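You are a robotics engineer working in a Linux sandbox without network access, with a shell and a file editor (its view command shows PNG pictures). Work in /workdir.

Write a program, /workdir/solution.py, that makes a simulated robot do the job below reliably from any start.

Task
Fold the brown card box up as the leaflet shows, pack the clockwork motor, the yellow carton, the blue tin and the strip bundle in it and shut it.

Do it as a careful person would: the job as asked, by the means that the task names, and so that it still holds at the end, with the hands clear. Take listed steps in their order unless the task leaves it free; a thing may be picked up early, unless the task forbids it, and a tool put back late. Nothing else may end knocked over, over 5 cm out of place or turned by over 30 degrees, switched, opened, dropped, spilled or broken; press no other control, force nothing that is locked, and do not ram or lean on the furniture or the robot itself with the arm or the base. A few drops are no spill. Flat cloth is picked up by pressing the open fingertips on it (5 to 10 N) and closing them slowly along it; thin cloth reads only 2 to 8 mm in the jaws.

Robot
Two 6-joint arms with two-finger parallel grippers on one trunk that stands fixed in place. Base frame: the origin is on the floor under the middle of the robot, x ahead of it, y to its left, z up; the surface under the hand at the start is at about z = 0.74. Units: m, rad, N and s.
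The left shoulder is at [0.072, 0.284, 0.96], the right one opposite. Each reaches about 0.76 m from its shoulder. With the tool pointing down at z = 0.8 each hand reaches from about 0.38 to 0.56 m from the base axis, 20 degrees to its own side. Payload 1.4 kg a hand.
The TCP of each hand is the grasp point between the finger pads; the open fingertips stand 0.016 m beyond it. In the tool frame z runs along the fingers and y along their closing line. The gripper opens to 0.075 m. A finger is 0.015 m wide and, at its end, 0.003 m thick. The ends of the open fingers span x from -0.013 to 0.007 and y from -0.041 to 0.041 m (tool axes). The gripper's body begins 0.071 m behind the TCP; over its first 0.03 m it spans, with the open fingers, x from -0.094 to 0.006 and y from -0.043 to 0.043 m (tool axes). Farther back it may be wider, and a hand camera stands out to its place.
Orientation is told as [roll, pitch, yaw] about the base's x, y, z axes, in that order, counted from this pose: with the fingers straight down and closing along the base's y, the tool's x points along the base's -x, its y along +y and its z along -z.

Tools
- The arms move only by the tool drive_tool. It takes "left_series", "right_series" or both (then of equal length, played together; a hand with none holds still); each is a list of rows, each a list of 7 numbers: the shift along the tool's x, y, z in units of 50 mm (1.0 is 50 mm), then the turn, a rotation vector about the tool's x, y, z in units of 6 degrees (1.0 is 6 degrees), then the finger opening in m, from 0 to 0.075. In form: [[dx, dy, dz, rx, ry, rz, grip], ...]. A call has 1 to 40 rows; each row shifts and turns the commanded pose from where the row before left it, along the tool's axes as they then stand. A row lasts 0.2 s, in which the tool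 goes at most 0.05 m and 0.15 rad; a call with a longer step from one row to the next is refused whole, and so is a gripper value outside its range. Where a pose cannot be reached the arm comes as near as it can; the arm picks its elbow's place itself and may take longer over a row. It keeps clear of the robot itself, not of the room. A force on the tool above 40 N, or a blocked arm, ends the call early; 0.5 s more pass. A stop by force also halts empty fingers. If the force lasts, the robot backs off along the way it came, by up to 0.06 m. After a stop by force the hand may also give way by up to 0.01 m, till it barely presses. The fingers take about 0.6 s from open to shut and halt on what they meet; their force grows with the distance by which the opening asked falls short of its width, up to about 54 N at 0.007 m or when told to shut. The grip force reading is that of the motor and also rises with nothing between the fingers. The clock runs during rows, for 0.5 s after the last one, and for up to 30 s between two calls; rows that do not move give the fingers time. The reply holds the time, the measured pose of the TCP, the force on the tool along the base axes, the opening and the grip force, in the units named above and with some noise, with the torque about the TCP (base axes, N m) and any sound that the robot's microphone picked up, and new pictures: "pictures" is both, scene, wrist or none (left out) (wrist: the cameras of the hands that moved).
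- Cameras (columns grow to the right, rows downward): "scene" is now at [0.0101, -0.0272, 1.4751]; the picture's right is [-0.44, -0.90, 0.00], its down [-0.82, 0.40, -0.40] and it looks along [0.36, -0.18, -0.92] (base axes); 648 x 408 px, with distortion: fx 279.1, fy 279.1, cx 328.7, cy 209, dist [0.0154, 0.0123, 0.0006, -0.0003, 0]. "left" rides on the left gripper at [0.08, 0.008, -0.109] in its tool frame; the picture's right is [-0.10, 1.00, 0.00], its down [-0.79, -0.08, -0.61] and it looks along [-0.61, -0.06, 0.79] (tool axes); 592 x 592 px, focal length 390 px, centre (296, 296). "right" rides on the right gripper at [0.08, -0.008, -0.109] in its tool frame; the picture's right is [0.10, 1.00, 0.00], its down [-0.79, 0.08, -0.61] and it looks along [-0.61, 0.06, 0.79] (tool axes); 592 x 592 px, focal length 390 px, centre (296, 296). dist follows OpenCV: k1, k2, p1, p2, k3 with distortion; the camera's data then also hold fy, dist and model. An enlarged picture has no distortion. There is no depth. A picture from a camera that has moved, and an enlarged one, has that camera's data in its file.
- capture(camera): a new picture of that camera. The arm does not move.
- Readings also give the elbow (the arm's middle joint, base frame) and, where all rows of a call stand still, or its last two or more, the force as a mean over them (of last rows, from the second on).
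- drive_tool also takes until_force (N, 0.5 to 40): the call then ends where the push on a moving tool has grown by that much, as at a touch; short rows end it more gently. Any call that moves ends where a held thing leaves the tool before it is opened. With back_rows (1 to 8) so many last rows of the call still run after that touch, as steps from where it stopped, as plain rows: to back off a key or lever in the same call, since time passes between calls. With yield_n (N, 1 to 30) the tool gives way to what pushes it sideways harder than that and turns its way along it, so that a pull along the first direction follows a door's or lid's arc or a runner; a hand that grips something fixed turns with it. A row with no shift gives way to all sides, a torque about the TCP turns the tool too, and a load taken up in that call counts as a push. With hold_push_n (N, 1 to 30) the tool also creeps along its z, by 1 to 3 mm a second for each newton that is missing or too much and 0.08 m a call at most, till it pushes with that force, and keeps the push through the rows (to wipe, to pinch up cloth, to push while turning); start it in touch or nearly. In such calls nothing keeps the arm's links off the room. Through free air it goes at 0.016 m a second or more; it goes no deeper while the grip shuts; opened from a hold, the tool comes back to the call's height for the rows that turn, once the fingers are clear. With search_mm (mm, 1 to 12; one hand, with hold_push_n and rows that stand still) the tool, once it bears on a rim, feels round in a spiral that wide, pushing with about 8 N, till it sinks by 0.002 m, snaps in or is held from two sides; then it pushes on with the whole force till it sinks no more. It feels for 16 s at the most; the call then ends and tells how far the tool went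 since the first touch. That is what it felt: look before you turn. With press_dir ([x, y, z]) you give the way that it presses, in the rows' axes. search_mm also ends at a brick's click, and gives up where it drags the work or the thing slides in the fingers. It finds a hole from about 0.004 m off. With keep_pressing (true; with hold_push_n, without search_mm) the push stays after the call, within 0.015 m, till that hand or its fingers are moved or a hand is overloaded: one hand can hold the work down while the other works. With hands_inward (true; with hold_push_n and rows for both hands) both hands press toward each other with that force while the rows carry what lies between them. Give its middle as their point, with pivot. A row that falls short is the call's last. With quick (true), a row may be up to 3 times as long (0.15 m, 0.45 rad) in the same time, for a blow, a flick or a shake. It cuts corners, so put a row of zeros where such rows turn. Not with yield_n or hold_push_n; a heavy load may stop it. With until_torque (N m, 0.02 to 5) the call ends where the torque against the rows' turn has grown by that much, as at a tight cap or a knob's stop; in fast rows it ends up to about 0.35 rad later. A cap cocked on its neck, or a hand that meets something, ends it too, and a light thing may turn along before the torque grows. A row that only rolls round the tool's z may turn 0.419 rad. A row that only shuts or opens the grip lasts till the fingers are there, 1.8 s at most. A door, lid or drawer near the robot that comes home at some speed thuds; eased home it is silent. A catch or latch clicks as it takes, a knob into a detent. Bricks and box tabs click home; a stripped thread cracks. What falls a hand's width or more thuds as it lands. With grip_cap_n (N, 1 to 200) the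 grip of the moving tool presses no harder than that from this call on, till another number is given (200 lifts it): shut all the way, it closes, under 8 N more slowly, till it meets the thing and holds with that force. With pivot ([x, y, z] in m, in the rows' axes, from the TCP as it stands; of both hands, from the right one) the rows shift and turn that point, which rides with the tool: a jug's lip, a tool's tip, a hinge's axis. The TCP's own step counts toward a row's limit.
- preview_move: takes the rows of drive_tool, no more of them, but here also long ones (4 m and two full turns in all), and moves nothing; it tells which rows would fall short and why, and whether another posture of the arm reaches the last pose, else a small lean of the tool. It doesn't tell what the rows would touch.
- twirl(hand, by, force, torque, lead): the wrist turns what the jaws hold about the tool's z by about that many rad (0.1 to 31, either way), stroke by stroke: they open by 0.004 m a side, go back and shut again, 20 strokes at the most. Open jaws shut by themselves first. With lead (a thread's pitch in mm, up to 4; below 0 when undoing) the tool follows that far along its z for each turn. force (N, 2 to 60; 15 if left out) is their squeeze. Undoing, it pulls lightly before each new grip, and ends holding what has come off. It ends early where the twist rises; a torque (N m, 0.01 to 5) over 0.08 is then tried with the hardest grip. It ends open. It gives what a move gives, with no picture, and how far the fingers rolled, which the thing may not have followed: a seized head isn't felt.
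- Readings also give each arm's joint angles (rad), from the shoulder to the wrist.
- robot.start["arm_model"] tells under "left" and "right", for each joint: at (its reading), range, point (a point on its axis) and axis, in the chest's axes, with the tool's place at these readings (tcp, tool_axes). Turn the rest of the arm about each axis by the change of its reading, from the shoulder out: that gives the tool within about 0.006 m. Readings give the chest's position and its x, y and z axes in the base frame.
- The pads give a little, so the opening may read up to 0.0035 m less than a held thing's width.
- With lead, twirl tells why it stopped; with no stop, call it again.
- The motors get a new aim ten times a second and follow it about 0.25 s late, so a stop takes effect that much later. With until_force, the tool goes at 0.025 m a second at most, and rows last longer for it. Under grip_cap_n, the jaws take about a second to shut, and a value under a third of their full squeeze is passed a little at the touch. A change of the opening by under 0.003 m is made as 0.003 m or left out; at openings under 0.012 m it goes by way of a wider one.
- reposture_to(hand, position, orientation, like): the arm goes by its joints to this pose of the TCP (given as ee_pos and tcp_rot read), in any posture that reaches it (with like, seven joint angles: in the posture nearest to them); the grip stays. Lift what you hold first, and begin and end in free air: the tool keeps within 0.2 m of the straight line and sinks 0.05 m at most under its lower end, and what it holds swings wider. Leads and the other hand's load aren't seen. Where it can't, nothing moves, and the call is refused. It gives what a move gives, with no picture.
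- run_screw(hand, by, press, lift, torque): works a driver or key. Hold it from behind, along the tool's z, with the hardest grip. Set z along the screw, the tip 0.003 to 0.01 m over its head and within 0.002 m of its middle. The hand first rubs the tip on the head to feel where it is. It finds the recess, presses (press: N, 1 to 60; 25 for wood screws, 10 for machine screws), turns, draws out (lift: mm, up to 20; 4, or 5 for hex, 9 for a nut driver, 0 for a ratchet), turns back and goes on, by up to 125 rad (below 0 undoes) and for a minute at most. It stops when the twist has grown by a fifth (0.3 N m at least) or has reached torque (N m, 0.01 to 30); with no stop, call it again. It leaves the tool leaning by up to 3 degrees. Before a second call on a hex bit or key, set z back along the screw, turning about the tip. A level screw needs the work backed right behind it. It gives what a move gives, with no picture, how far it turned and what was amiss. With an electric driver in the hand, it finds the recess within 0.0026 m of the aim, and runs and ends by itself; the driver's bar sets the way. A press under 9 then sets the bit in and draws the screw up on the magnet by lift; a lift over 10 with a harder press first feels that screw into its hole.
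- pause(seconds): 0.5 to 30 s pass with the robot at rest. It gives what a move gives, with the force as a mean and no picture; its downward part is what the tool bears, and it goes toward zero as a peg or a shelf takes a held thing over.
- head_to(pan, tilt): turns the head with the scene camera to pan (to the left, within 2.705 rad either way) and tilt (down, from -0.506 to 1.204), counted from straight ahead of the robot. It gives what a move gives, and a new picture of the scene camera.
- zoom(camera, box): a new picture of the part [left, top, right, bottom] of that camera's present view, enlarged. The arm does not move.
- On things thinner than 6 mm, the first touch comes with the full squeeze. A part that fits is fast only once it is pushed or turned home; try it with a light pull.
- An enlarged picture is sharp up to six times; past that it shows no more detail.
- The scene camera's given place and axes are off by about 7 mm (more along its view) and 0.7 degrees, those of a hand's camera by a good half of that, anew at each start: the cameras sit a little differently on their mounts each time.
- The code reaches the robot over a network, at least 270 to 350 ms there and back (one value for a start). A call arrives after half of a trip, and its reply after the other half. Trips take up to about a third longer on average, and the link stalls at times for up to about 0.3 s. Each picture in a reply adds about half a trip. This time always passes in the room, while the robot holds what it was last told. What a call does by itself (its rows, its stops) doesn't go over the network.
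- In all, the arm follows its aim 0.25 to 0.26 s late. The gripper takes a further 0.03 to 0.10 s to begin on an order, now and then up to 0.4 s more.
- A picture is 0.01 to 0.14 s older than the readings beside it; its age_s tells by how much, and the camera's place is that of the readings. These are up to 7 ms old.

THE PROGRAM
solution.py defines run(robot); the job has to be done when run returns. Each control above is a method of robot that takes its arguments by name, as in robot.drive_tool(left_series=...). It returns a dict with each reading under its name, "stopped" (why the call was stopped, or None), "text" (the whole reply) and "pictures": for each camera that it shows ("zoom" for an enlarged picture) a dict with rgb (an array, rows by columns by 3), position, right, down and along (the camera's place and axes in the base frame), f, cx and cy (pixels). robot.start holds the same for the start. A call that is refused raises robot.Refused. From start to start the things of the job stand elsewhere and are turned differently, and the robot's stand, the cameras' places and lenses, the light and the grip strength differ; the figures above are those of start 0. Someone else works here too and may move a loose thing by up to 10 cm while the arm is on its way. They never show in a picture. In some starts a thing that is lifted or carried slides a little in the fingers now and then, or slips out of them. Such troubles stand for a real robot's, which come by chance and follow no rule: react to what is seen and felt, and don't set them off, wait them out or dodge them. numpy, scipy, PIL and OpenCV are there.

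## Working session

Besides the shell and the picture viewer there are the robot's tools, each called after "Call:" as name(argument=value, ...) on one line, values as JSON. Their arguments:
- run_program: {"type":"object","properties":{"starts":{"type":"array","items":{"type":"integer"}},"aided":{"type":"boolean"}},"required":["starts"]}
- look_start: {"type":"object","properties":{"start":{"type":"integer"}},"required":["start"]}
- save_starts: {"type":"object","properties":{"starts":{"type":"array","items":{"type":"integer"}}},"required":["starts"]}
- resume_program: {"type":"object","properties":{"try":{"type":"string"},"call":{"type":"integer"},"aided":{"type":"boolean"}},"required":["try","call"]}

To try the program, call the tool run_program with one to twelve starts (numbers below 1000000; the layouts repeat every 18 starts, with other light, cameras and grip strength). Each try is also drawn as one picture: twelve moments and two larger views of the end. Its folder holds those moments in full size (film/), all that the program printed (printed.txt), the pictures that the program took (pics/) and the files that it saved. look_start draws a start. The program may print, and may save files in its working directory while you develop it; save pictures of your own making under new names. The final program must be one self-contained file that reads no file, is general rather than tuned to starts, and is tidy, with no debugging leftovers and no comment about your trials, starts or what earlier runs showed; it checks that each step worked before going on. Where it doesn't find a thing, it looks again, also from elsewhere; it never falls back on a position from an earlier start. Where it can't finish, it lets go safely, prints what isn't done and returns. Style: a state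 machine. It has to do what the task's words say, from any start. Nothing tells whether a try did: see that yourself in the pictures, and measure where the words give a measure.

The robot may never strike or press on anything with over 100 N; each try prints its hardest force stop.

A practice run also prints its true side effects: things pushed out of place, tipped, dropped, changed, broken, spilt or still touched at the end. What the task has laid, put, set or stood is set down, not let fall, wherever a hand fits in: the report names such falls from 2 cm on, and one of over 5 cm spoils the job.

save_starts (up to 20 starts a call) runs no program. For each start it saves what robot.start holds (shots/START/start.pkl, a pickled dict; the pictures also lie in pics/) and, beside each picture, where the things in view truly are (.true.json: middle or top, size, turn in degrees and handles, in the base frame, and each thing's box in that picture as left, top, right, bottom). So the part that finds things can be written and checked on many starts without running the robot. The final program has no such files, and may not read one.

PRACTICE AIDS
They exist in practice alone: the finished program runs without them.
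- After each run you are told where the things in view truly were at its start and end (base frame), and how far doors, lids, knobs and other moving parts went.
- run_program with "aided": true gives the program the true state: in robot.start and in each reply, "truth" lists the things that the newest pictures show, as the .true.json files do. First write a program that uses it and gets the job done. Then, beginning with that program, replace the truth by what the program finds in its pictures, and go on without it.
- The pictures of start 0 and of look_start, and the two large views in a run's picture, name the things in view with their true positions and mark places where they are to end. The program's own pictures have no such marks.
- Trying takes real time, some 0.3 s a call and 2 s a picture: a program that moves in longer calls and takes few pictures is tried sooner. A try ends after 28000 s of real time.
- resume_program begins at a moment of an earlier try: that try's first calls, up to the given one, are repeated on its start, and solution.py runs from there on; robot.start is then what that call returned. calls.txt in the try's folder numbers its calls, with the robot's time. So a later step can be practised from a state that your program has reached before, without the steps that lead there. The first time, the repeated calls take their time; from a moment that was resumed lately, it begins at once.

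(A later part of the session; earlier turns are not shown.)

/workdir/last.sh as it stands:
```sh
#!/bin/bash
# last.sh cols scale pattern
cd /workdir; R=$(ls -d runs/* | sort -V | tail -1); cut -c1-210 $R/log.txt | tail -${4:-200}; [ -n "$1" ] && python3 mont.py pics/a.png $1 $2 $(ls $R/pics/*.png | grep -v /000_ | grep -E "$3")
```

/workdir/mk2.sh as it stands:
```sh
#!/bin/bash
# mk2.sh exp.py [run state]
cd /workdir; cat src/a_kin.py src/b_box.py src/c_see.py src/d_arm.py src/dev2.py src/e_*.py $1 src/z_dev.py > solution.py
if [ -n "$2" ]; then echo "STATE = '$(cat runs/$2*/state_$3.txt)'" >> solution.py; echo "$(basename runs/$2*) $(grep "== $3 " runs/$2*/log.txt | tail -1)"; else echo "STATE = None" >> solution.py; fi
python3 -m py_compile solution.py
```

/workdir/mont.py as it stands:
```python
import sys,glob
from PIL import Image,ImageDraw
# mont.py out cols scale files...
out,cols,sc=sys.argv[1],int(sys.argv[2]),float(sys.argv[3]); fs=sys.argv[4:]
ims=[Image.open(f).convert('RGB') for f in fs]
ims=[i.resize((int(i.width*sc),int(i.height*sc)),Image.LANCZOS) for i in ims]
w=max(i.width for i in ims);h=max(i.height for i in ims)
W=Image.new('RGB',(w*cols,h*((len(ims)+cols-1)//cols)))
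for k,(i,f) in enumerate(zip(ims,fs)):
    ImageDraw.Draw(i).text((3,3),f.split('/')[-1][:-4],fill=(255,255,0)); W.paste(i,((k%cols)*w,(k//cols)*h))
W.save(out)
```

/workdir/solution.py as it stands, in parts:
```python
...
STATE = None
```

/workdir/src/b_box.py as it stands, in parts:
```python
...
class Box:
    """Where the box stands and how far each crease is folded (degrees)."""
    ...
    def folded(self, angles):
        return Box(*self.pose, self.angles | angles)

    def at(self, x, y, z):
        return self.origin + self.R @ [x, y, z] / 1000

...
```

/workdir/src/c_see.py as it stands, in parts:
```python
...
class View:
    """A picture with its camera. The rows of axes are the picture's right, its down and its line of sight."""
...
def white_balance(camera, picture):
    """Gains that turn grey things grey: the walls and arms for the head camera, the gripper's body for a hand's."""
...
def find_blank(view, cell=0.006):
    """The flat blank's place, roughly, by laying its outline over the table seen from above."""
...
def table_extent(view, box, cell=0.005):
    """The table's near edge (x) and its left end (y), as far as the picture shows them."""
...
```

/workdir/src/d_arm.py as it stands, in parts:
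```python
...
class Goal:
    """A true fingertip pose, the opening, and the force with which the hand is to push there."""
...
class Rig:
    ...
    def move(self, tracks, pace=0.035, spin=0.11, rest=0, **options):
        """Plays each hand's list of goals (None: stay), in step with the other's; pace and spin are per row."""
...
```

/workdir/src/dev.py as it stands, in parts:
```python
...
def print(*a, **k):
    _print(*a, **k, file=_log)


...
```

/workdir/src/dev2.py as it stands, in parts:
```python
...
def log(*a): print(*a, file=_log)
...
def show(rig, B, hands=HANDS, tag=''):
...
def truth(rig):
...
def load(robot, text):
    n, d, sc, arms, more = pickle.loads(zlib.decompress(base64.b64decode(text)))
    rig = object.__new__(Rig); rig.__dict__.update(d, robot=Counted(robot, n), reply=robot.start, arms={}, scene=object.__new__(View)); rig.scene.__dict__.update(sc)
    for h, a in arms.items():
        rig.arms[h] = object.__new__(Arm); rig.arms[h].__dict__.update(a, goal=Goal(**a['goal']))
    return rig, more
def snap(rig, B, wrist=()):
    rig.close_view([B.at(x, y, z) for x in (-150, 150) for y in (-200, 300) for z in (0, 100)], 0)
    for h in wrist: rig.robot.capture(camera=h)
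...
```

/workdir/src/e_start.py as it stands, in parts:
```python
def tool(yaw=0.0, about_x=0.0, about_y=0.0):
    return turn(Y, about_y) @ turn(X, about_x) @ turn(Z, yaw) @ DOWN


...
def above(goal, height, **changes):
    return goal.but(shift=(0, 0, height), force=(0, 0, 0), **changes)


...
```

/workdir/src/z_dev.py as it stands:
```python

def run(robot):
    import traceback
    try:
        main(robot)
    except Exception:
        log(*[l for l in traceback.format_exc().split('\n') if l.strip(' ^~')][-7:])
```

```bash
cd /workdir && cat src/c_see.py; cat e2.py e3.py dry.py; ls runs; ls runs/021*; cat runs/021*/log.txt
```

```text
# ---------------------------------------------------------------- pictures


class View:
    """A picture with its camera. The rows of axes are the picture's right, its down and its line of sight."""

    def __init__(self, picture, gain):
        self.rgb = np.asarray(picture['rgb'], np.float32) * np.float32(gain)
        self.position = np.array(picture['position'], float)
        self.axes = matrix(rotvec(np.array([picture[k] for k in ('right', 'down', 'along')], float)))
        self.focal = np.array([picture['f'], picture.get('fy', picture['f'])])
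        self.centre = np.array([picture['cx'], picture['cy']], float)
        self.dist = picture.get('dist')
        self.size = np.array(self.rgb.shape[1::-1])

    def moved(self, change):
        view = object.__new__(View)
        view.__dict__.update(self.__dict__, position=self.position + change[:3], axes=self.axes @ matrix(change[3:6]).T)
        return view

    def project(self, points):
        local = (points - self.position) @ self.axes.T
        xy = local[..., :2] / np.maximum(local[..., 2:], 1e-3)
        if self.dist is not None:
            k1, k2, p1, p2, k3 = self.dist
            x, y = xy[..., 0], xy[..., 1]
            r2 = x * x + y * y
            radial = 1 + r2 * (k1 + r2 * (k2 + r2 * k3))
            xy = np.stack([x * radial + 2 * p1 * x * y + p2 * (r2 + 2 * x * x), y * radial + p1 * (r2 + 2 * y * y) + 2 * p2 * x * y], -1)
        return self.centre + self.focal * xy

    def ray(self, pixel):
        return unit(np.r_[(np.asarray(pixel) - self.centre) / self.focal, 1.0] @ self.axes)

    def shows(self, pixels, margin=3):
        return ((pixels > margin) & (pixels < self.size - margin)).all(-1)

    def sample(self, pixels):
        at = np.clip(pixels - 0.5, -9, 2000).astype(np.float32)
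        return cv2.remap(self.rgb, at[..., 0], at[..., 1], cv2.INTER_LINEAR)


def white_balance(camera, picture):
    """Gains that turn grey things grey: the walls and arms for the head camera, the gripper's body for a hand's."""
    rgb = np.asarray(picture['rgb'], float)
    pixels = rgb.reshape(-1, 3)
    bright = pixels.sum(1) > np.percentile(pixels.sum(1), 75)
    grey = np.median(pixels[bright], 0) if camera == 'scene' else rgb[510:, 130:460].mean((0, 1))
    return grey.mean() / grey


def warmth(rgb):
    """About 0.16 on the brown card, 0 on the robot and -0.1 on the table."""
    return (rgb[..., 0] - rgb[..., 2]) / (rgb.sum(-1) + 10)


def is_card(rgb):
    red, green, blue = np.moveaxis(rgb, -1, 0)
    return (warmth(rgb) > 0.09) & (warmth(rgb) < 0.27) & (green > blue + 0.25 * (red - blue)) & (green < red + 3)


def table_grid(cell, x_range=(0.05, 0.85), y_range=(-0.75, 0.7), height=0.0):
    x, y = np.meshgrid(np.arange(*x_range, cell), np.arange(*y_range, cell), indexing='ij')
    return np.stack([x, y, np.full_like(x, TABLE + height)], -1)


def find_blank(view, cell=0.006):
    """The flat blank's place, roughly, by laying its outline over the table seen from above."""
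    grid = table_grid(cell, (-0.3, 1.15), (-0.8, 0.8))
    rgb = view.sample(view.project(grid))
    evidence = is_card(rgb).astype(np.float32) - (warmth(rgb) < -0.04)
    half = int(0.37 / cell)
    best = (0.0, None)
    for yaw in range(0, 360, 3):
        mask = np.zeros((2 * half + 1,) * 2, np.uint8)
        for panel in PANELS.values():
            corners = np.array(panel[3]) @ turn(Z, yaw)[:2, :2].T / 1000 / cell + half
            cv2.fillPoly(mask, [np.round(corners[:, ::-1] * 16).astype(np.int32)], 1, shift=4)
        pattern = 2.0 * mask - cv2.dilate(mask, np.ones((7, 7), np.uint8))
        score = cv2.matchTemplate(evidence, pattern.astype(np.float32), cv2.TM_CCORR) / mask.sum()
        i, j = np.unravel_index(score.argmax(), score.shape)
        if score[i, j] > best[0]:
            best = (score[i, j], Box(*grid[i + half, j + half, :2], yaw))
    return best[1] if best[0] > 0.55 else None


def blank_outline(box):
    points = np.vstack([EDGES[name][0] for name in PANELS])
    normals = np.vstack([EDGES[name][1] for name in PANELS])
    free = ~np.any([inside(panel[3], points + 4 * normals) for panel in PANELS.values()], 0)
    return box.on('base', np.c_[points[free], np.full(free.sum(), CARD)]), np.c_[normals[free], np.zeros(free.sum())] @ box.R.T


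def image_normals(view, points, outward, tangent):
    pixels = view.project(points)
    along = view.project(points + 0.001 * tangent) - pixels
    normals = along[:, ::-1] * [1, -1] / (np.linalg.norm(along, axis=1, keepdims=True) + 1e-9)
    return pixels, normals * np.sign(((view.project(points + 0.001 * outward) - pixels) * normals).sum(1, keepdims=True))


def card_rim(view, pixels, normals, reach):
    """Along each normal, the place where card gives way to table, and whether there is one."""
    steps = np.arange(-reach - 4, reach + 10.1, 0.5)
    rgb = view.sample(pixels[:, None] + normals[:, None] * steps[:, None])
    warm = warmth(rgb)
    fall = -ndimage.gaussian_filter1d(rgb[..., 0] - rgb[..., 2], 1.5, axis=1, order=1)
    fits = (np.roll(warm, 6, 1) > 0.09) & (np.min([np.roll(warm, -k, 1) for k in (6, 10, 14, 19)], 0) < -0.035)
    score = np.where(fits & (np.abs(steps) <= reach), fall, 0)
    rows, k = np.arange(len(pixels)), np.clip(score.argmax(1), 1, len(steps) - 2)
    before, peak, after = fall[rows, k - 1], fall[rows, k], fall[rows, k + 1]
    offset = steps[k] + 0.5 * np.clip((before - after) / (2 * (before - 2 * peak + after) - 1e-9), -1, 1)
    return pixels + normals * offset[:, None], (score[rows, k] > 1.5) & view.shows(pixels)


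def locate_camera(view, box, reaches, spread):
    """Shift and turn of the camera that lay the flat blank's outline on the picture, with their weight matrix."""
    points, outward = blank_outline(box)
    change = np.zeros(6)
    for reach in reaches:
        pixels, normals = image_normals(view.moved(change), points, outward, np.cross(Z, outward))
        rim, found = card_rim(view, pixels, normals, reach)
        if found.sum() < 40:
            return None

        def misfit(x):
            return np.r_[((view.moved(x).project(points[found]) - rim[found]) * normals[found]).sum(1), x / spread]

        fit = least_squares(misfit, change, loss='cauchy', f_scale=max(reach / 5, 0.6), x_scale=0.002, max_nfev=12)
        change = fit.x
    if np.percentile(np.abs(fit.fun), 70) > 0.8:
        return None
    return change, fit.jac[:-6].T @ fit.jac[:-6]


def finger_apexes(view):
    """Pixels of the two open fingertips in a hand camera's picture with card behind them."""
    warm = cv2.GaussianBlur(warmth(view.rgb), (0, 0), 0.8)
    apexes = []
    for left in (150, 360):
        window = warm[205:310, left:left + 90]
        finger, card = np.percentile(window[-30:], 10), np.median(window[:20])
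        mask = cv2.resize(window, None, fx=4, fy=4, interpolation=cv2.INTER_CUBIC) < (finger + card) / 2
        labels, _ = ndimage.label(cv2.morphologyEx(mask.astype(np.uint8), cv2.MORPH_OPEN, np.ones((9, 9), np.uint8)))
        v, u = np.nonzero(labels == np.bincount(labels[-1], minlength=2)[1:].argmax() + 1)
        if card - finger < 0.06 or len(v) < 2000 or v.min() < 8:
            return None
        top = v < v.min() + 16
        apexes.append((left + (u[top].mean() + 0.5) / 4, 205 + (v[top].mean() + 0.5) / 4))
    return np.array(apexes)


def is_table(rgb):
    red, green, blue = np.moveaxis(rgb, -1, 0)
    return (warmth(rgb) < -0.045) & (green > red + 0.3 * (blue - red))


def table_extent(view, box, cell=0.005):
    """The table's near edge (x) and its left end (y), as far as the picture shows them."""
    grid = table_grid(cell, y_range=(-0.9, 0.9))
    blue = cv2.morphologyEx(is_table(view.sample(view.project(grid))).astype(np.uint8), cv2.MORPH_OPEN, np.ones((5, 5), np.uint8))
    labels, _ = ndimage.label(blue)
    seen = grid[(np.bincount(labels.ravel()) > 300)[labels] & (labels > 0)]
    return np.percentile(seen[:, 0], 0.5), max(np.percentile(seen[:, 1], 99.9), box.origin[1] + 0.35)



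def run(robot):
    A = Arms(robot)
    B = A.B = box_of(robot.start)
    Rr=btool(B,20,rx=-35)
    A.go({'left': [([0.3,0.2,0.9], tool(-40), 0.075)], 'right': [(tip(B.p(10,20,60),Rr), Rr, 0)]},show=False)
    A.go({'right': [(tip(B.p(10,20,-25),Rr), Rr, 0)]},pictures='both')
    A.servo('right',tip(B.p(45,20,-2),Rr), Rr,n=4)
    A.go({'right': [(tip(B.p(45,20,-50),Rr), Rr, 0)]},step=0.01,extra=2)
    B = A.B = box_of(A.r)
    R=btool(B,-90,rx=30,ry=30); s=-1; g=0.0; Y=-30
    P=lambda x,z:(B.p(x,Y,z)-R@np.array([0.006,0,0.016]),R,g)
    A.go({'left':[P(155,40),P(155,-20)]},step=0.015)
    A.go({'left':[P(132,-20)]},step=0.01,pictures='both')
    def Q(a,r=40,o=8):
        return P(91.5+r*np.cos(np.radians(a))+o*np.sin(np.radians(a)),r*np.sin(np.radians(a))-o*np.cos(np.radians(a)))
    for a in [-10,0,10,20,30]:
        A.servo('left',*Q(a),n=2)
    A.go({'left':[Q(-5)]},step=0.015)
    for a in [20,30,40,50,60]:
        A.servo('left',*Q(a),n=2)
    A.go({'left':[Q(30),Q(5)]},step=0.015)
    for a in [40,60,75,90]:
        if a==75: R=btool(B,-90,rx=30,ry=15)
        A.servo('left',*Q(a),n=2)
    A.go({'left':[Q(60),Q(20)]},step=0.015,pictures='both')
    R=btool(B,-90,rx=30,ry=0)
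    for x,z in [(85,35),(70,30),(55,25),(45,18)]:
        A.go({'left':[P(110,30)]},step=0.02,show=False)
        A.servo('left',*P(x,z),n=3)
        A.go({'left':[P(110,30),P(140,30)]},step=0.02)
    A.go({'left':[P(140,30)]},extra=25)
    A.go({'left':[P(165,80)],'right': [(tip(B.p(30,10,60),Rr), Rr, 0)]},step=0.02,pictures='scene')
import json
def run(robot):
    A = Arms(robot)
    rng=np.random.default_rng(2)
    A.go({'left': [([0.38, 0.36, 0.9], tool(), None)], 'right': [([0.38, -0.3, 0.9], tool(), None)]})
    out=[]
    def rnd(h,z0,c=None):
        while True:
            t=rng.uniform(0,65); a=rng.uniform(0,360)
            R=rot([np.cos(np.radians(a)),np.sin(np.radians(a)),0],np.radians(t))@tool(rng.uniform(-150,150))
            p=np.array([rng.uniform(0.3,0.45),SIDE[h]*rng.uniform(0.0,0.1),rng.uniform(z0,0.88)]) if c is None else c+rng.uniform(-1,1,3)*[0.1,0,0.06]
            ok=all(ik(h,p+[0,SIDE[h]*d,0],R)[1]>0.08 for d in [0,0.05,0.1,0.15,0.2,0.25])
            if ok and R[1,2]*SIDE[h]<0.3 and R[0,2]>-0.4 and fk(h,ik(h,p,R)[0])[2][3][0]>0.25: return p,R
    for o in range(24):
        g=0.075 if o%2 else 0.0
        p,R=rnd('right',0.84)
        try:
            A.r=robot.reposture_to(hand='right',position=p.tolist(),orientation=rpy_of(R).tolist())
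        except robot.Refused as e:
            print('ref',e); continue
        A.cmd['right']=(p,R)
        A.go({'left': [(None,None,g)], 'right': [(None,None,g)]},extra=4)
        for it in range(25):
            pl,Rl=rnd('left',0,p)
            poses=[(pl+[0,(0.312-0.008*k),0],Rl) for k in range(40)]
            try:
                txt=robot.preview_move(left_series=A.rows('left',poses,[g]*40))['text']
            except robot.Refused as e:
                txt='REFUSED '+str(e)
            out.append({'qr':A.r['right_joint angles'],'G':(pl.tolist(),Rl.tolist()),'grip':g,'text':txt})
    json.dump(out,open('prev.json','w'))
"""kinematic dry run of a resumed solution.py"""
import os,sys; os.chdir('/tmp'); G={}
exec(open('/workdir/solution.py').read(),G); import numpy as np
class Robot:
    start={'truth':[]}
    class Refused(Exception): pass
    def __getattr__(s,n):
        def f(**k):
            r={'stopped':None,'text':'','t':0,'pictures':{}}
            for h,a in RIG[0].arms.items():
                p,R=G['fk'](h,G['ik'](h,a.goal.p,a.goal.R)[0]-a.offset+a.sag)[:2]
                r[h+'_ee_pos']=p-0.016*R[:,2]; r[h+'_tcp_rot']=G['Rot'].from_matrix(R@G['DOWN']).as_euler('xyz'); r[h+'_opening']=a.goal.grip; r[h+'_grasp_force']=0
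            return r
        return f
RIG=[]; load=G['load']
def ld(r,t):
    rig,m=load(r,t); RIG.append(rig); rig.reply={'t':0,'text':''}; return rig,m
G['load']=ld; G['snap']=G['peek']=lambda *a,**k:None
tr=G['truth']; G['truth']=lambda rig: G['Box'](*rig.pose,getattr(rig,'last',{})) if sys._getframe(1).f_code.co_name!='show' else None
G['run'](Robot())
L=open('log.txt').read().split('\n')
for i,l in enumerate(L):
    if '!!' in l or 'Error' in l: print(l[:600],'->',next((x[:40] for x in L[i+1:] if '!!' not in x),''))
print('dry done',len(L))
002_start3
003_start8
004_start8
005_start8
006_start8
007_start8
008_start5
009_start5
010_start5
011_start5
012_start5
013_start7
014_start7
015_start12
015_start5
015_start8
016_start12
016_start5
016_start8
017_start12
018_start5
018_start8
019_start5
020_start8
021_start5
calls.txt
film
film.png
log.txt
pics
printed.txt
solution.py
state_flat.txt
calibrated 0.9 0.19 [-3.9  4.9 21.7 -0.   0.  -0.2  6.9  4.   0.5] [(array([-0.,  0.,  0., -0.,  0.,  0.]), array([ 0.,  0.,  0.,  0.,  0., -0.])), (array([ 0., -0., -0.,  0., -0.,  0.]), array([ 0.,  0.,  0.,  0.,  0., -0.]))]
left [array([-1.9, -0.4,  4.8]), None, None, None, None] [True, True, True, True, True, True]
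right [array([-1.7, -0.7,  0.5]), None, None, None, None] [True, True, True, True, True, True, True, True, True, True, True]
calibrated 5.4 0.92 [ 6.3 -4.4 -5.4  6.  -2.2 -0.4  6.8  3.5 -5. ] [(array([ 0.1, -1. , -0.3, -1.3,  0. , -3.1]), array([-1.9, -0.4,  4.8,  3.7,  3.4, 27.2])), (array([-0.9, -0.7, -0.6, -0.8, -2.6, -0.4]), array([-1.7, -0.7,  0.5, -3.1, -7.5, -1.2]))]
47 l[-5 -64 8]e[-5 6 3]F[1 -2 -3] r[-7 191 7]e[-7 1 2]F[2 -1 -4] | -13 14 4
53 l[88 -360 200]e[3 -0 -0]F[-0 0 1]o74.7 r[82 489 201]e[-3 -1 1]F[0 0 -1]o75.0 | -12 14 4
== flat call 19
```

View /workdir/start0/pics/000_scene.png

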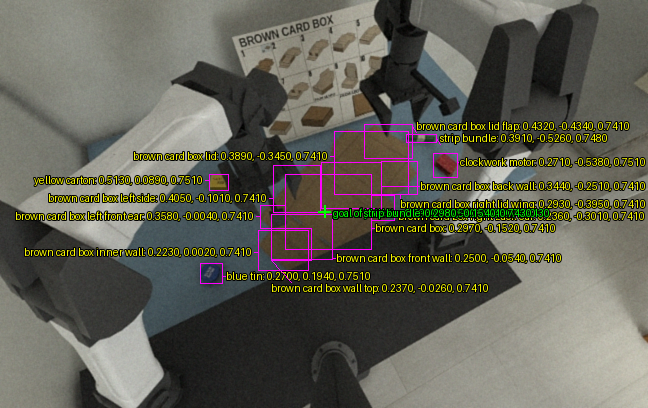

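```bash
cd /workdir && ls pics; ls runs/002*/pics runs/021*/pics runs/021*/film; cat runs/021*/printed.txt | head; cat runs/021*/calls.txt | cut -c1-150
```

```text
a.png
m0.png
m1.png
m2.png
ortho.png
runs/002_start3/pics:
000_left.json
000_left.png
000_right.json
000_right.png
000_scene.json
000_scene.png
001_left.json
001_left.png
001_right.json
001_right.png
001_scene.json
001_scene.png
002_scene.json
002_scene.png
003_zoom.json
003_zoom.png
004_zoom.json
004_zoom.png
005_zoom.json
005_zoom.png
006_zoom.json
006_zoom.png
007_zoom.json
007_zoom.png
008_zoom.json
008_zoom.png
009_zoom.json
009_zoom.png
010_zoom.json
010_zoom.png

runs/021_start5/film:
00_0s.png
01_4s.png
02_11s.png
03_16s.png
04_22s.png
05_28s.png
06_33s.png
07_38s.png
08_44s.png
09_49s.png
10_53s.png
11_53s.png

runs/021_start5/pics:
000_left.json
000_left.png
000_right.json
000_right.png
000_scene.json
000_scene.png
002_scene.json
002_scene.png
003_zoom.json
003_zoom.png
004_left.json
004_left.png
005_left.json
005_left.png
007_left.json
007_left.png
008_left.json
008_left.png
010_left.json
010_left.png
013_right.json
013_right.png
014_right.json
014_right.png
016_right.json
016_right.png
017_right.json
017_right.png
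019_right.json
019_right.png
027_scene.json
027_scene.png
1 2.9 s drive_tool
2 4.3 s head_to
3 5.0 s zoom
4 8.6 s drive_tool
5 10.9 s drive_tool
6 13.4 s drive_tool
7 16.1 s drive_tool
8 18.6 s drive_tool
9 22.1 s drive_tool
10 25.4 s drive_tool
11 27.7 s drive_tool
12 30.2 s drive_tool
13 32.8 s drive_tool
14 35.1 s drive_tool
15 38.0 s drive_tool
16 43.7 s drive_tool
17 47.4 s drive_tool
18 49.3 s drive_tool
19 52.6 s drive_tool
```

View /workdir/runs/021_start5/film.png

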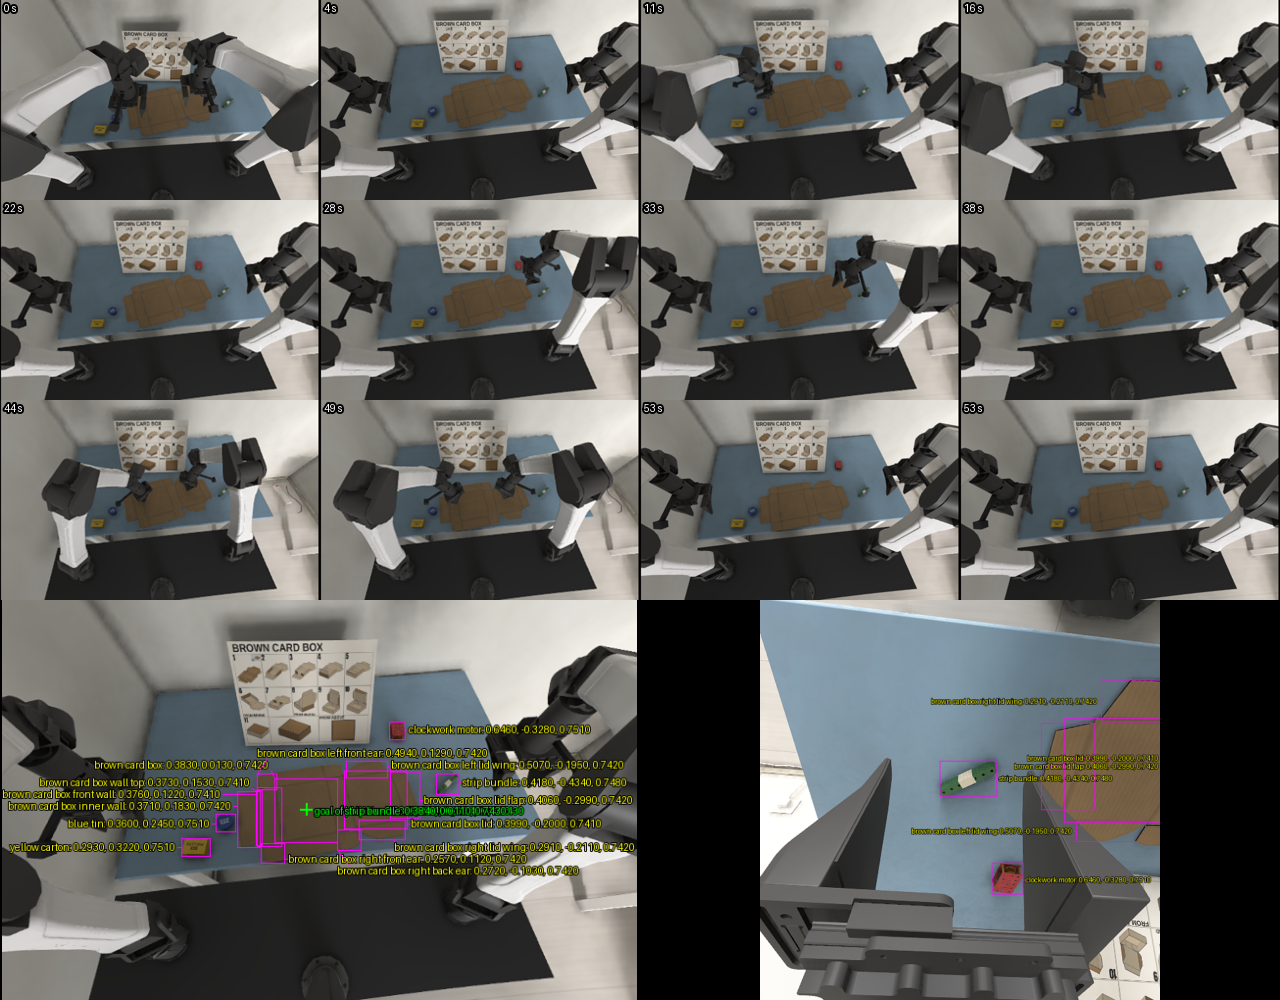

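```bash
cd /workdir && python3 mont.py pics/a.png 3 0.8 runs/002_start3/pics/00[3-8]_zoom.png; python3 -c "
from PIL import Image; print(Image.open('pics/a.png').size)"
```

```text
(1554, 656)
```

View /workdir/pics/a.png

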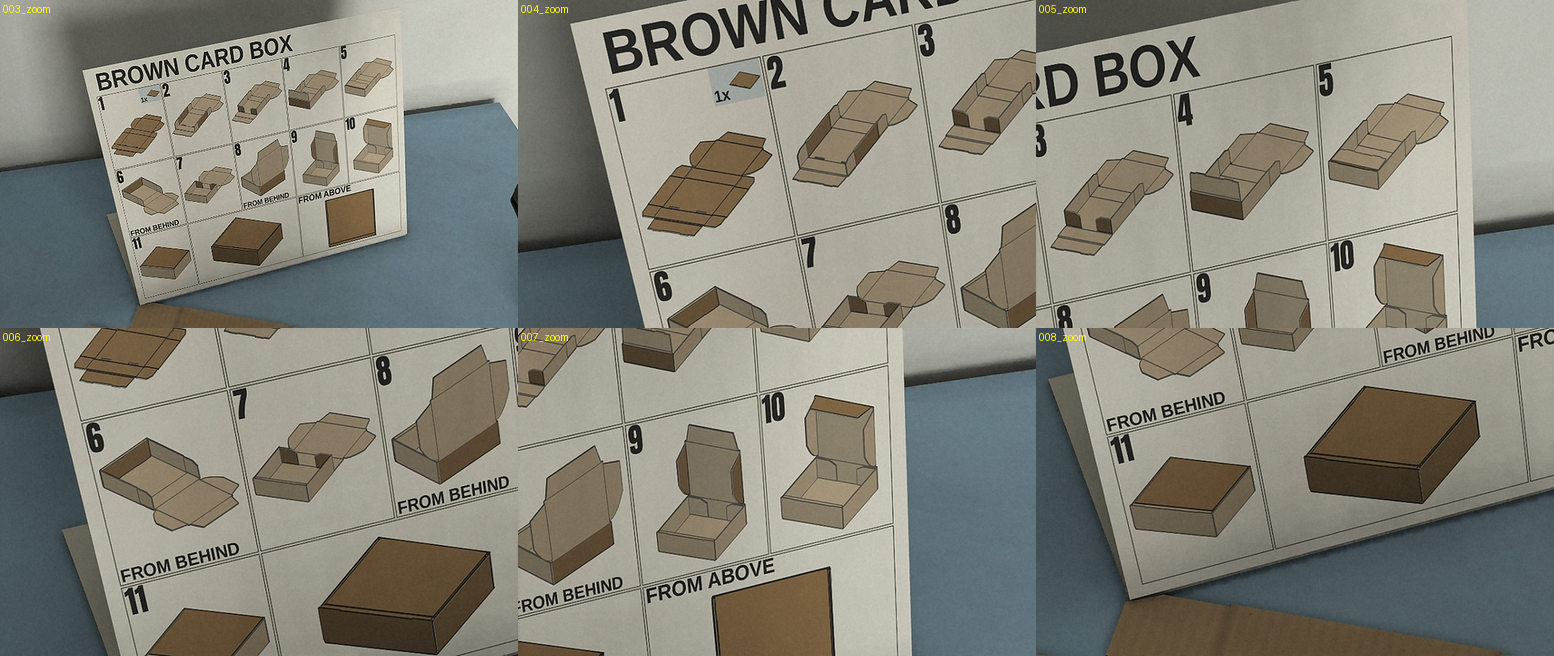

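```bash
cd /workdir && cat >> src/dev2.py <<'EOF'
def pad(B, x, y, z, R, grip, side, force=(0, 0, 0)):
    """goal with the pad tip of the finger lying toward box direction `side` at x,y,z"""
    s = np.sign(R[:, 1] @ B.R @ np.array(side, float))
    return Goal(B.at(x, y, z) - s * grip / 2 * R[:, 1], R, grip, B.R @ np.array(force, float))
def GG(B, x, y, z, R, grip=0.0, force=(0, 0, 0)):
    return Goal(B.at(x, y, z), R, grip, B.R @ np.array(force, float))
cs = lambda a: (np.cos(np.radians(a)), np.sin(np.radians(a)))
EOF
cat > e2.py <<'EOF'
def main(robot):
    rig, more = load(robot, STATE)
    snap(rig, Box(0.388, 0.016, 184))
    B = truth(rig).folded({})
    hold = GG(B, -110, 35, 4, B.tool(90, -25, -5), 0, (0, 0, -10))
    g = 0.04; y = -20
    R = lambda t: B.tool(-90, 10, t)
    rig.move({'right': [above(hold, 0.08), above(hold, 0.01)], 'left': [pad(B, 156, y, 80, R(15), g, X), pad(B, 156, y, 10, R(15), g, X)]})
    rig.move({'right': [hold], 'left': [pad(B, 156, y, 0, R(15), g, X, (0, 0, -2))]}, pace=0.01); show(rig, B)
    rig.move({'left': [pad(B, 147, y, 0, R(15), g, X, (-5, 0, -1))]}, pace=0.006, rest=1); show(rig, B)
    for a in (2, 5, 10, 20, 30, 45):
        c, s = cs(a); f = min(1.2, a * 0.07 + 0.3)
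        rig.move({'left': [pad(B, -91.5 + 238 * c, y, 238 * s, R(15 + a), g, X, (-4 * c - f * s, 0, -4 * s + f * c))]}, pace=0.008); show(rig, B)
        if a in (10, 45): snap(rig, B, ['left'])
EOF
./mk2.sh e2.py 021 flat; python3 dry.py
```

```text
021_start5 == flat call 19
dry done 9
```

Call:
resume_program(try="021_start5", call=19, aided=true)

```text
start 5: the program ran to its end; ended at 75 s after 14 calls; force stops 0; side effects: spares box left side is still touched; picture: runs/022_start5/film.png
truly, at the start (base frame, m): brown card box middle [0.406, -0.016, 0.741], turned -170.0 degrees; brown card box inside top [0.406, -0.018, 0.743], turned -170.0 degrees; yellow carton middle [0.293, 0.322, 0.751], turned 83.0 degrees; blue tin middle [0.36, 0.245, 0.751], turned 101.0 degrees; strip bundle middle [0.418, -0.434, 0.748], turned 124.0 degrees; brown card box right back ear middle [0.307, -0.143, 0.741], turned to 0.0 degrees (shut 90.0, open 0.0); brown card box right front ear middle [0.27, 0.069, 0.741], turned to -0.0 degrees (shut 90.0, open 0.0); brown card box right lid wing middle [0.336, -0.248, 0.741], turned to 0.0 degrees (shut 90.0, open 0.0); brown card box right side middle [0.288, -0.037, 0.741], turned to 0.0 degrees (shut 90.0, open 0.0); brown card box back wall middle [0.425, -0.124, 0.741], turned to -0.0 degrees (shut 90.0, open 0.0); brown card box wall top middle [0.382, 0.122, 0.741], turned to -0.0 degrees (shut 90.0, open 0.0); brown card box inner wall middle [0.377, 0.152, 0.741], turned to -0.0 degrees (shut 90.0, open 0.0); brown card box front wall middle [0.387, 0.091, 0.741], turned to -0.0 degrees (shut 90.0, open 0.0); brown card box lid middle [0.442, -0.226, 0.741], turned to 0.0 degrees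 (shut 90.0, open 0.0); brown card box lid flap middle [0.459, -0.324, 0.741], turned to 0.0 degrees (shut 90.0, open 0.0); brown card box left back ear middle [0.542, -0.102, 0.741], turned to 0.0 degrees (shut 90.0, open 0.0)
truly, at the end (base frame, m): brown card box middle [0.384, 0.013, 0.742], turned -176.0 degrees; clockwork motor middle [0.646, -0.328, 0.751], turned 173.0 degrees; brown card box inside top [0.384, 0.012, 0.743], turned -176.0 degrees; yellow carton middle [0.293, 0.322, 0.751], turned 83.0 degrees; blue tin middle [0.36, 0.245, 0.751], turned 101.0 degrees; strip bundle middle [0.418, -0.434, 0.748], turned 124.0 degrees; brown card box left side middle [0.503, 0.021, 0.741], turned to -0.0 degrees (shut 90.0, open 0.0); brown card box left back ear middle [0.51, -0.086, 0.742], turned to 0.0 degrees (shut 90.0, open 0.0); brown card box back wall middle [0.391, -0.096, 0.742], turned to 0.0 degrees (shut 90.0, open 0.0); brown card box left front ear middle [0.495, 0.129, 0.742], turned to 0.0 degrees (shut 90.0, open 0.0); brown card box left lid wing middle [0.506, -0.196, 0.742], turned to 0.0 degrees (shut 90.0, open 0.0); brown card box right side middle [0.265, 0.006, 0.742], turned to -0.0 degrees (shut 90.0, open 0.0); brown card box front wall middle [0.377, 0.123, 0.742], turned to 0.0 degrees (shut 90.0, open 0.0); brown card box lid middle [0.398, -0.199, 0.742], turned to -0.0 degrees (shut 90.0, open 0.0); brown card box right front ear middle [0.258, 0.113, 0.742], turned to 0.0 degrees (shut 90.0, open 0.0); brown card box wall top middle [0.375, 0.153, 0.742], turned to 0.0 degrees (shut 90.0, open 0.0)
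truly, parts that move: brown card box right back ear turns from 90 (shut) to 0 (open) degrees: 0 at the start, 0 to 0 on the way, 0 at the end; brown card box right front ear turns from 90 (shut) to 0 (open) degrees: -0 at the start, -0 to -0 on the way, 0 at the end; brown card box right lid wing turns from 90 (shut) to 0 (open) degrees: 0 at the start, 0 to 0 on the way, 0 at the end; brown card box right side turns from 90 (shut) to 0 (open) degrees: 0 at the start, 0 to 0 on the way, -0 at the end; brown card box back wall turns from 90 (shut) to 0 (open) degrees: -0 at the start, -0 to -0 on the way, 0 at the end; brown card box wall top turns from 90 (shut) to 0 (open) degrees: -0 at the start, -0 to -0 on the way, 0 at the end; brown card box inner wall turns from 90 (shut) to 0 (open) degrees: -0 at the start, -0 to -0 on the way, 0 at the end; brown card box front wall turns from 90 (shut) to 0 (open) degrees: -0 at the start, -0 to -0 on the way, 0 at the end
```

```bash
cd /workdir && ./last.sh 3 0.7 'zoom|left'
```

```text
60 l[140 -24 3]e[3 -4 -2]F[-0 -0 -1]o38.7 r[-109 39 7]e[1 4 3]F[-0 -0 -11] | -0 0 0
63 l[131 -24 4]e[4 -4 -1]F[-5 0 -1]o39.3 r[-110 39 7]e[0 4 3]F[-0 -0 -11] | -0 0 0
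64 l[131 -25 7]e[4 -5 -7]F[-4 -0 4]o39.3 r[-109 39 7]e[1 4 3]F[-0 -0 -11] | -0 0 0
65 l[111 -21 34]e[-16 -1 7]F[-1 0 0]o38.7 r[-110 39 7]e[0 4 3]F[-0 -0 -11] | -1 -0 -0
67 l[106 -18 59]e[-19 2 9]F[0 -0 1]o38.7 r[-110 39 7]e[0 4 3]F[-0 -0 -11] | -1 -0 -0
70 l[101 -20 100]e[-14 -0 7]F[0 -0 1]o38.7 r[-110 39 7]e[0 4 3]F[-0 -0 -11] | -1 -0 -0
72 l[92 -25 134]e[-9 -5 1]F[1 -0 1]o38.7 r[-110 39 7]e[0 4 3]F[-0 -0 -11] | -1 -0 -0
74 l[65 -25 180]e[-2 -5 -5]F[-2 0 -0]o38.7 r[-110 39 7]e[0 4 3]F[-0 -0 -11] | -1 -0 -0
```

```bash
cd /workdir && cat > e2.py <<'EOF'
def main(robot):
    rig, more = load(robot, STATE)
    snap(rig, Box(0.388, 0.016, 184))
    B = truth(rig).folded({})
    hold = GG(B, -110, 35, 4, B.tool(90, -25, -5), 0, (0, 0, -10))
    g = 0.04; y = -20
    R = lambda t: B.tool(-90, 10, t)
    def sh():
        show(rig, B, ['left']); T = truth(rig); log('    ', T.angles['near'], T.angles['far'], T.T['brown card box right side']['centre'], rig.reply['left_ft_force'])
    rig.move({'right': [above(hold, 0.08), above(hold, 0.01)], 'left': [pad(B, 156, y, 80, R(15), g, X), pad(B, 156, y, 10, R(15), g, X)]})
    rig.move({'right': [hold], 'left': [pad(B, 156, y, 0, R(15), g, X, (0, 0, -2))]}, pace=0.01); sh(); snap(rig, B, ['left'])
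    rig.move({'left': [pad(B, 147, y, 0, R(15), g, X, (-8, 0, -1))]}, pace=0.006, rest=1); sh(); snap(rig, B, ['left'])
    for z in (2, 4, 6, 8, 11, 14, 18, 24):
        rig.move({'left': [pad(B, 147, y, z, R(15), g, X, (-8, 0, 0))]}, pace=0.008); sh()
        if z in (6, 14): snap(rig, B, ['left'])
EOF
./mk2.sh e2.py 021 flat
```

```text
021_start5 == flat call 19
```

Call:
resume_program(try="021_start5", call=19, aided=true)

```text
start 5: the program ran to its end; ended at 77 s after 20 calls; force stops 0; side effects: spares box right side is still touched; spares box left side is still touched; picture: runs/023_start5/film.png
truly, at the start (base frame, m): brown card box middle [0.406, -0.016, 0.741], turned -170.0 degrees; brown card box inside top [0.406, -0.018, 0.743], turned -170.0 degrees; yellow carton middle [0.293, 0.322, 0.751], turned 83.0 degrees; blue tin middle [0.36, 0.245, 0.751], turned 101.0 degrees; strip bundle middle [0.418, -0.434, 0.748], turned 124.0 degrees; brown card box right back ear middle [0.307, -0.143, 0.741], turned to 0.0 degrees (shut 90.0, open 0.0); brown card box right front ear middle [0.27, 0.069, 0.741], turned to -0.0 degrees (shut 90.0, open 0.0); brown card box right lid wing middle [0.336, -0.248, 0.741], turned to 0.0 degrees (shut 90.0, open 0.0); brown card box right side middle [0.288, -0.037, 0.741], turned to 0.0 degrees (shut 90.0, open 0.0); brown card box back wall middle [0.425, -0.124, 0.741], turned to -0.0 degrees (shut 90.0, open 0.0); brown card box wall top middle [0.382, 0.122, 0.741], turned to -0.0 degrees (shut 90.0, open 0.0); brown card box inner wall middle [0.377, 0.152, 0.741], turned to -0.0 degrees (shut 90.0, open 0.0); brown card box front wall middle [0.387, 0.091, 0.741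], turned to -0.0 degrees (shut 90.0, open 0.0); brown card box lid middle [0.442, -0.226, 0.741], turned to 0.0 degrees (shut 90.0, open 0.0); brown card box lid flap middle [0.459, -0.324, 0.741], turned to 0.0 degrees (shut 90.0, open 0.0); brown card box left back ear middle [0.542, -0.102, 0.741], turned to 0.0 degrees (shut 90.0, open 0.0)
truly, at the end (base frame, m): brown card box middle [0.391, 0.015, 0.747], turned -177.0 degrees; brown card box inside top [0.391, 0.014, 0.749], turned -177.0 degrees; yellow carton middle [0.293, 0.322, 0.751], turned 83.0 degrees; blue tin middle [0.36, 0.245, 0.751], turned 101.0 degrees; strip bundle middle [0.418, -0.434, 0.748], turned 124.0 degrees; brown card box right side middle [0.272, 0.01, 0.756], turned to 1.3 degrees (shut 90.0, open 0.0); brown card box left side middle [0.51, 0.021, 0.742], turned to 3.7 degrees (shut 90.0, open 0.0); brown card box left back ear middle [0.514, -0.087, 0.741], turned to 0.1 degrees (shut 90.0, open 0.0); brown card box right front ear middle [0.267, 0.117, 0.756], turned to 0.0 degrees (shut 90.0, open 0.0); brown card box back wall middle [0.396, -0.094, 0.748], turned to 1.2 degrees (shut 90.0, open 0.0); brown card box right back ear middle [0.277, -0.098, 0.756], turned to 0.0 degrees (shut 90.0, open 0.0); brown card box left front ear middle [0.505, 0.128, 0.742], turned to 0.0 degrees (shut 90.0, open 0.0); brown card box front wall middle [0.386, 0.124, 0.748], turned to 0.0 degrees (shut 90.0, open 0.0); brown card box left lid wing middle [0.509, -0.196, 0.743], turned to 0.6 degrees (shut 90.0, open 0.0); brown card box wall top middle [0.384, 0.155, 0.748], turned to 0.0 degrees (shut 90.0, open 0.0); brown card box inner wall middle [0.383, 0.186, 0.748], turned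 to 0.0 degrees (shut 90.0, open 0.0)
truly, parts that move: brown card box right back ear turns from 90 (shut) to 0 (open) degrees: 0 at the start, 0 to 0 on the way, 0 at the end; brown card box right front ear turns from 90 (shut) to 0 (open) degrees: -0 at the start, -0 to -0 on the way, 0 at the end; brown card box right lid wing turns from 90 (shut) to 0 (open) degrees: 0 at the start, 0 to 0 on the way, 0 at the end; brown card box right side turns from 90 (shut) to 0 (open) degrees: 0 at the start, 0 to 1.3 on the way, 1.3 at the end; brown card box back wall turns from 90 (shut) to 0 (open) degrees: -0 at the start, -0 to 1.2 on the way, 1.2 at the end; brown card box wall top turns from 90 (shut) to 0 (open) degrees: -0 at the start, -0 to -0 on the way, 0 at the end; brown card box inner wall turns from 90 (shut) to 0 (open) degrees: -0 at the start, -0 to -0 on the way, 0 at the end; brown card box front wall turns from 90 (shut) to 0 (open) degrees: -0 at the start, -0 to -0 on the way, 0 at the end
```

```bash
cd /workdir && ./last.sh 4 0.6 'left'
```

```text
60 l[139 -25 3]e[2 -5 -2]F[-0 0 -1]o38.7 | -0 0 0
     -0.0 -0.0 [0.265, 0.004, 0.741] [-0.3, 0.6, 0.0]
65 l[132 -23 3]e[4 -3 -2]F[-9 0 -1]o39.6 | -0 0 0
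     -0.0 -0.0 [0.265, 0.004, 0.742] [-9.8, -0.5, 3.1]
67 l[132 -23 3]e[4 -3 -4]F[-8 -0 2]o39.6 | -0 0 0
     -0.0 -0.0 [0.265, 0.004, 0.742] [-9.0, -1.9, -0.1]
68 l[132 -23 3]e[4 -3 -6]F[-8 -0 3]o39.6 | -0 0 0
     -0.0 -0.0 [0.265, 0.004, 0.742] [-7.8, -1.3, -3.2]
69 l[132 -23 3]e[4 -3 -8]F[-7 -1 5]o39.6 | -0 0 0
     -0.0 -0.0 [0.265, 0.004, 0.742] [-7.6, -1.0, -6.6]
71 l[132 -23 3]e[4 -3 -10]F[-7 -1 6]o39.6 | -0 0 0
     -0.0 -0.0 [0.265, 0.004, 0.742] [-7.5, -1.7, -6.9]
72 l[132 -24 5]e[4 -4 -11]F[-6 -1 7]o39.6 | -0 0 0
     -0.0 -0.0 [0.265, 0.004, 0.742] [-7.6, -2.0, -6.3]
74 l[132 -25 8]e[4 -5 -11]F[-6 -1 7]o39.6 | -0 0 0
     -0.0 -0.0 [0.265, 0.004, 0.742] [-6.8, -0.9, -6.4]
76 l[122 -30 23]e[-6 -10 -1]F[-7 1 1]o39.3 | -7 -2 -1/3 FS3
     0.9 2.6 [0.271, 0.009, 0.751] [-4.5, 0.0, -1.0]
77 l[121 -31 28]e[-7 -11 -1]F[-6 1 1]o39.3 | -8 -1 -1/4 FS4
     1.3 3.6 [0.272, 0.01, 0.756] [-4.9, 0.3, -2.6]
```

View /workdir/pics/a.png

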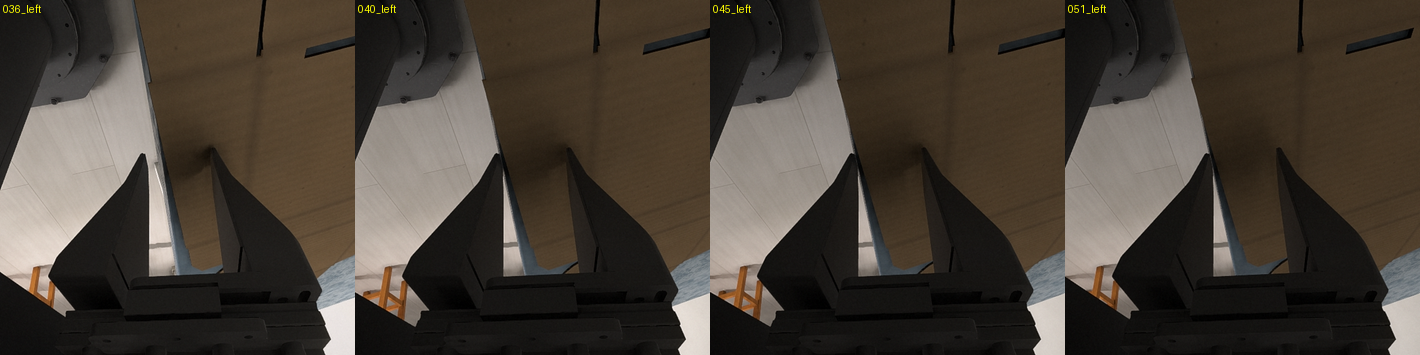

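```bash
cd /workdir && cat > t.py <<'EOF'
import glob,json,pickle
src=''.join(open('src/'+f).read() for f in ['a_kin.py','b_box.py','c_see.py'])
exec(src)
for k in range(18):
    s=pickle.load(open(f'shots/{k}/start.pkl','rb'))
    v=View(s['pictures']['scene'],white_balance('scene',s['pictures']['scene']))
    b=find_blank(v); e=table_extent(v,b)
    T={}
    for f in glob.glob(f'shots/{k}/**/*.true.json',recursive=True):
        d=json.load(open(f)); d=d if isinstance(d,list) else d.get('things',d)
        for t in d: T[t['name']]=t
    it=' '.join('%s(%.2f %.2f)'%(n.split()[-1],*T[n]['centre'][:2]) for n in ['yellow carton','blue tin','clockwork motor','strip bundle'] if n in T)
    print(k,'edge %.2f wall %.2f box %.2f %.2f %d'%(*e,*b.pose),it)
EOF
python3 t.py
```

```text
0 edge 0.19 wall 0.38 box 0.29 -0.16 207 carton(0.51 0.09) tin(0.27 0.19) motor(0.27 -0.54) bundle(0.39 -0.53)
1 edge 0.28 wall 0.59 box 0.48 0.06 210 carton(0.38 0.46) tin(0.40 0.38) motor(0.62 -0.38) bundle(0.50 -0.33)
2 edge 0.28 wall 0.42 box 0.45 -0.07 189 carton(0.69 0.10) tin(0.52 0.27) motor(0.66 -0.47) bundle(0.49 -0.56)
3 edge 0.27 wall 0.48 box 0.47 -0.10 156 carton(0.69 0.22) tin(0.38 0.23) motor(0.52 -0.59) bundle(0.41 -0.44)
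4 edge 0.33 wall 0.62 box 0.49 0.08 159 carton(0.39 0.34) tin(0.53 0.38) motor(0.40 -0.29) bundle(0.59 -0.31)
5 edge 0.22 wall 0.53 box 0.41 -0.01 189 carton(0.29 0.32) tin(0.36 0.24) bundle(0.42 -0.43)
6 edge 0.19 wall 0.43 box 0.35 -0.14 213 carton(0.31 0.21) tin(0.43 0.24) motor(0.49 -0.61) bundle(0.26 -0.48)
7 edge 0.32 wall 0.54 box 0.47 0.00 192 carton(0.67 0.32) tin(0.46 0.29) motor(0.61 -0.43) bundle(0.52 -0.51)
8 edge 0.20 wall 0.47 box 0.35 -0.04 189 carton(0.35 0.24) tin(0.44 0.32) motor(0.42 -0.53) bundle(0.29 -0.48)
9 edge 0.18 wall 0.48 box 0.41 -0.03 141 carton(0.36 0.22) tin(0.27 0.18) motor(0.54 -0.40) bundle(0.32 -0.54)
10 edge 0.23 wall 0.49 box 0.38 -0.03 150 carton(0.56 0.20) tin(0.40 0.22) motor(0.60 -0.45) bundle(0.48 -0.51)
11 edge 0.28 wall 0.47 box 0.44 -0.06 168 carton(0.35 0.22) motor(0.60 -0.54) bundle(0.47 -0.43)
12 edge 0.26 wall 0.47 box 0.41 -0.05 192 carton(0.35 0.29) tin(0.57 0.22) motor(0.65 -0.41) bundle(0.58 -0.53)
13 edge 0.18 wall 0.53 box 0.29 0.02 195 carton(0.43 0.26) tin(0.31 0.33) motor(0.27 -0.44)
14 edge 0.26 wall 0.44 box 0.49 -0.08 150 carton(0.64 0.14) tin(0.49 0.21) motor(0.66 -0.45) bundle(0.48 -0.52)
15 edge 0.23 wall 0.64 box 0.45 0.13 174 carton(0.29 0.39) tin(0.41 0.49) motor(0.45 -0.30) bundle(0.30 -0.24)
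16 edge 0.15 wall 0.54 box 0.26 0.00 201 carton(0.51 0.23) tin(0.28 0.29) motor(0.31 -0.47) bundle(0.20 -0.37)
17 edge 0.18 wall 0.49 box 0.36 -0.10 186 carton(0.27 0.19) tin(0.46 0.23) motor(0.42 -0.52) bundle(0.24 -0.50)
```

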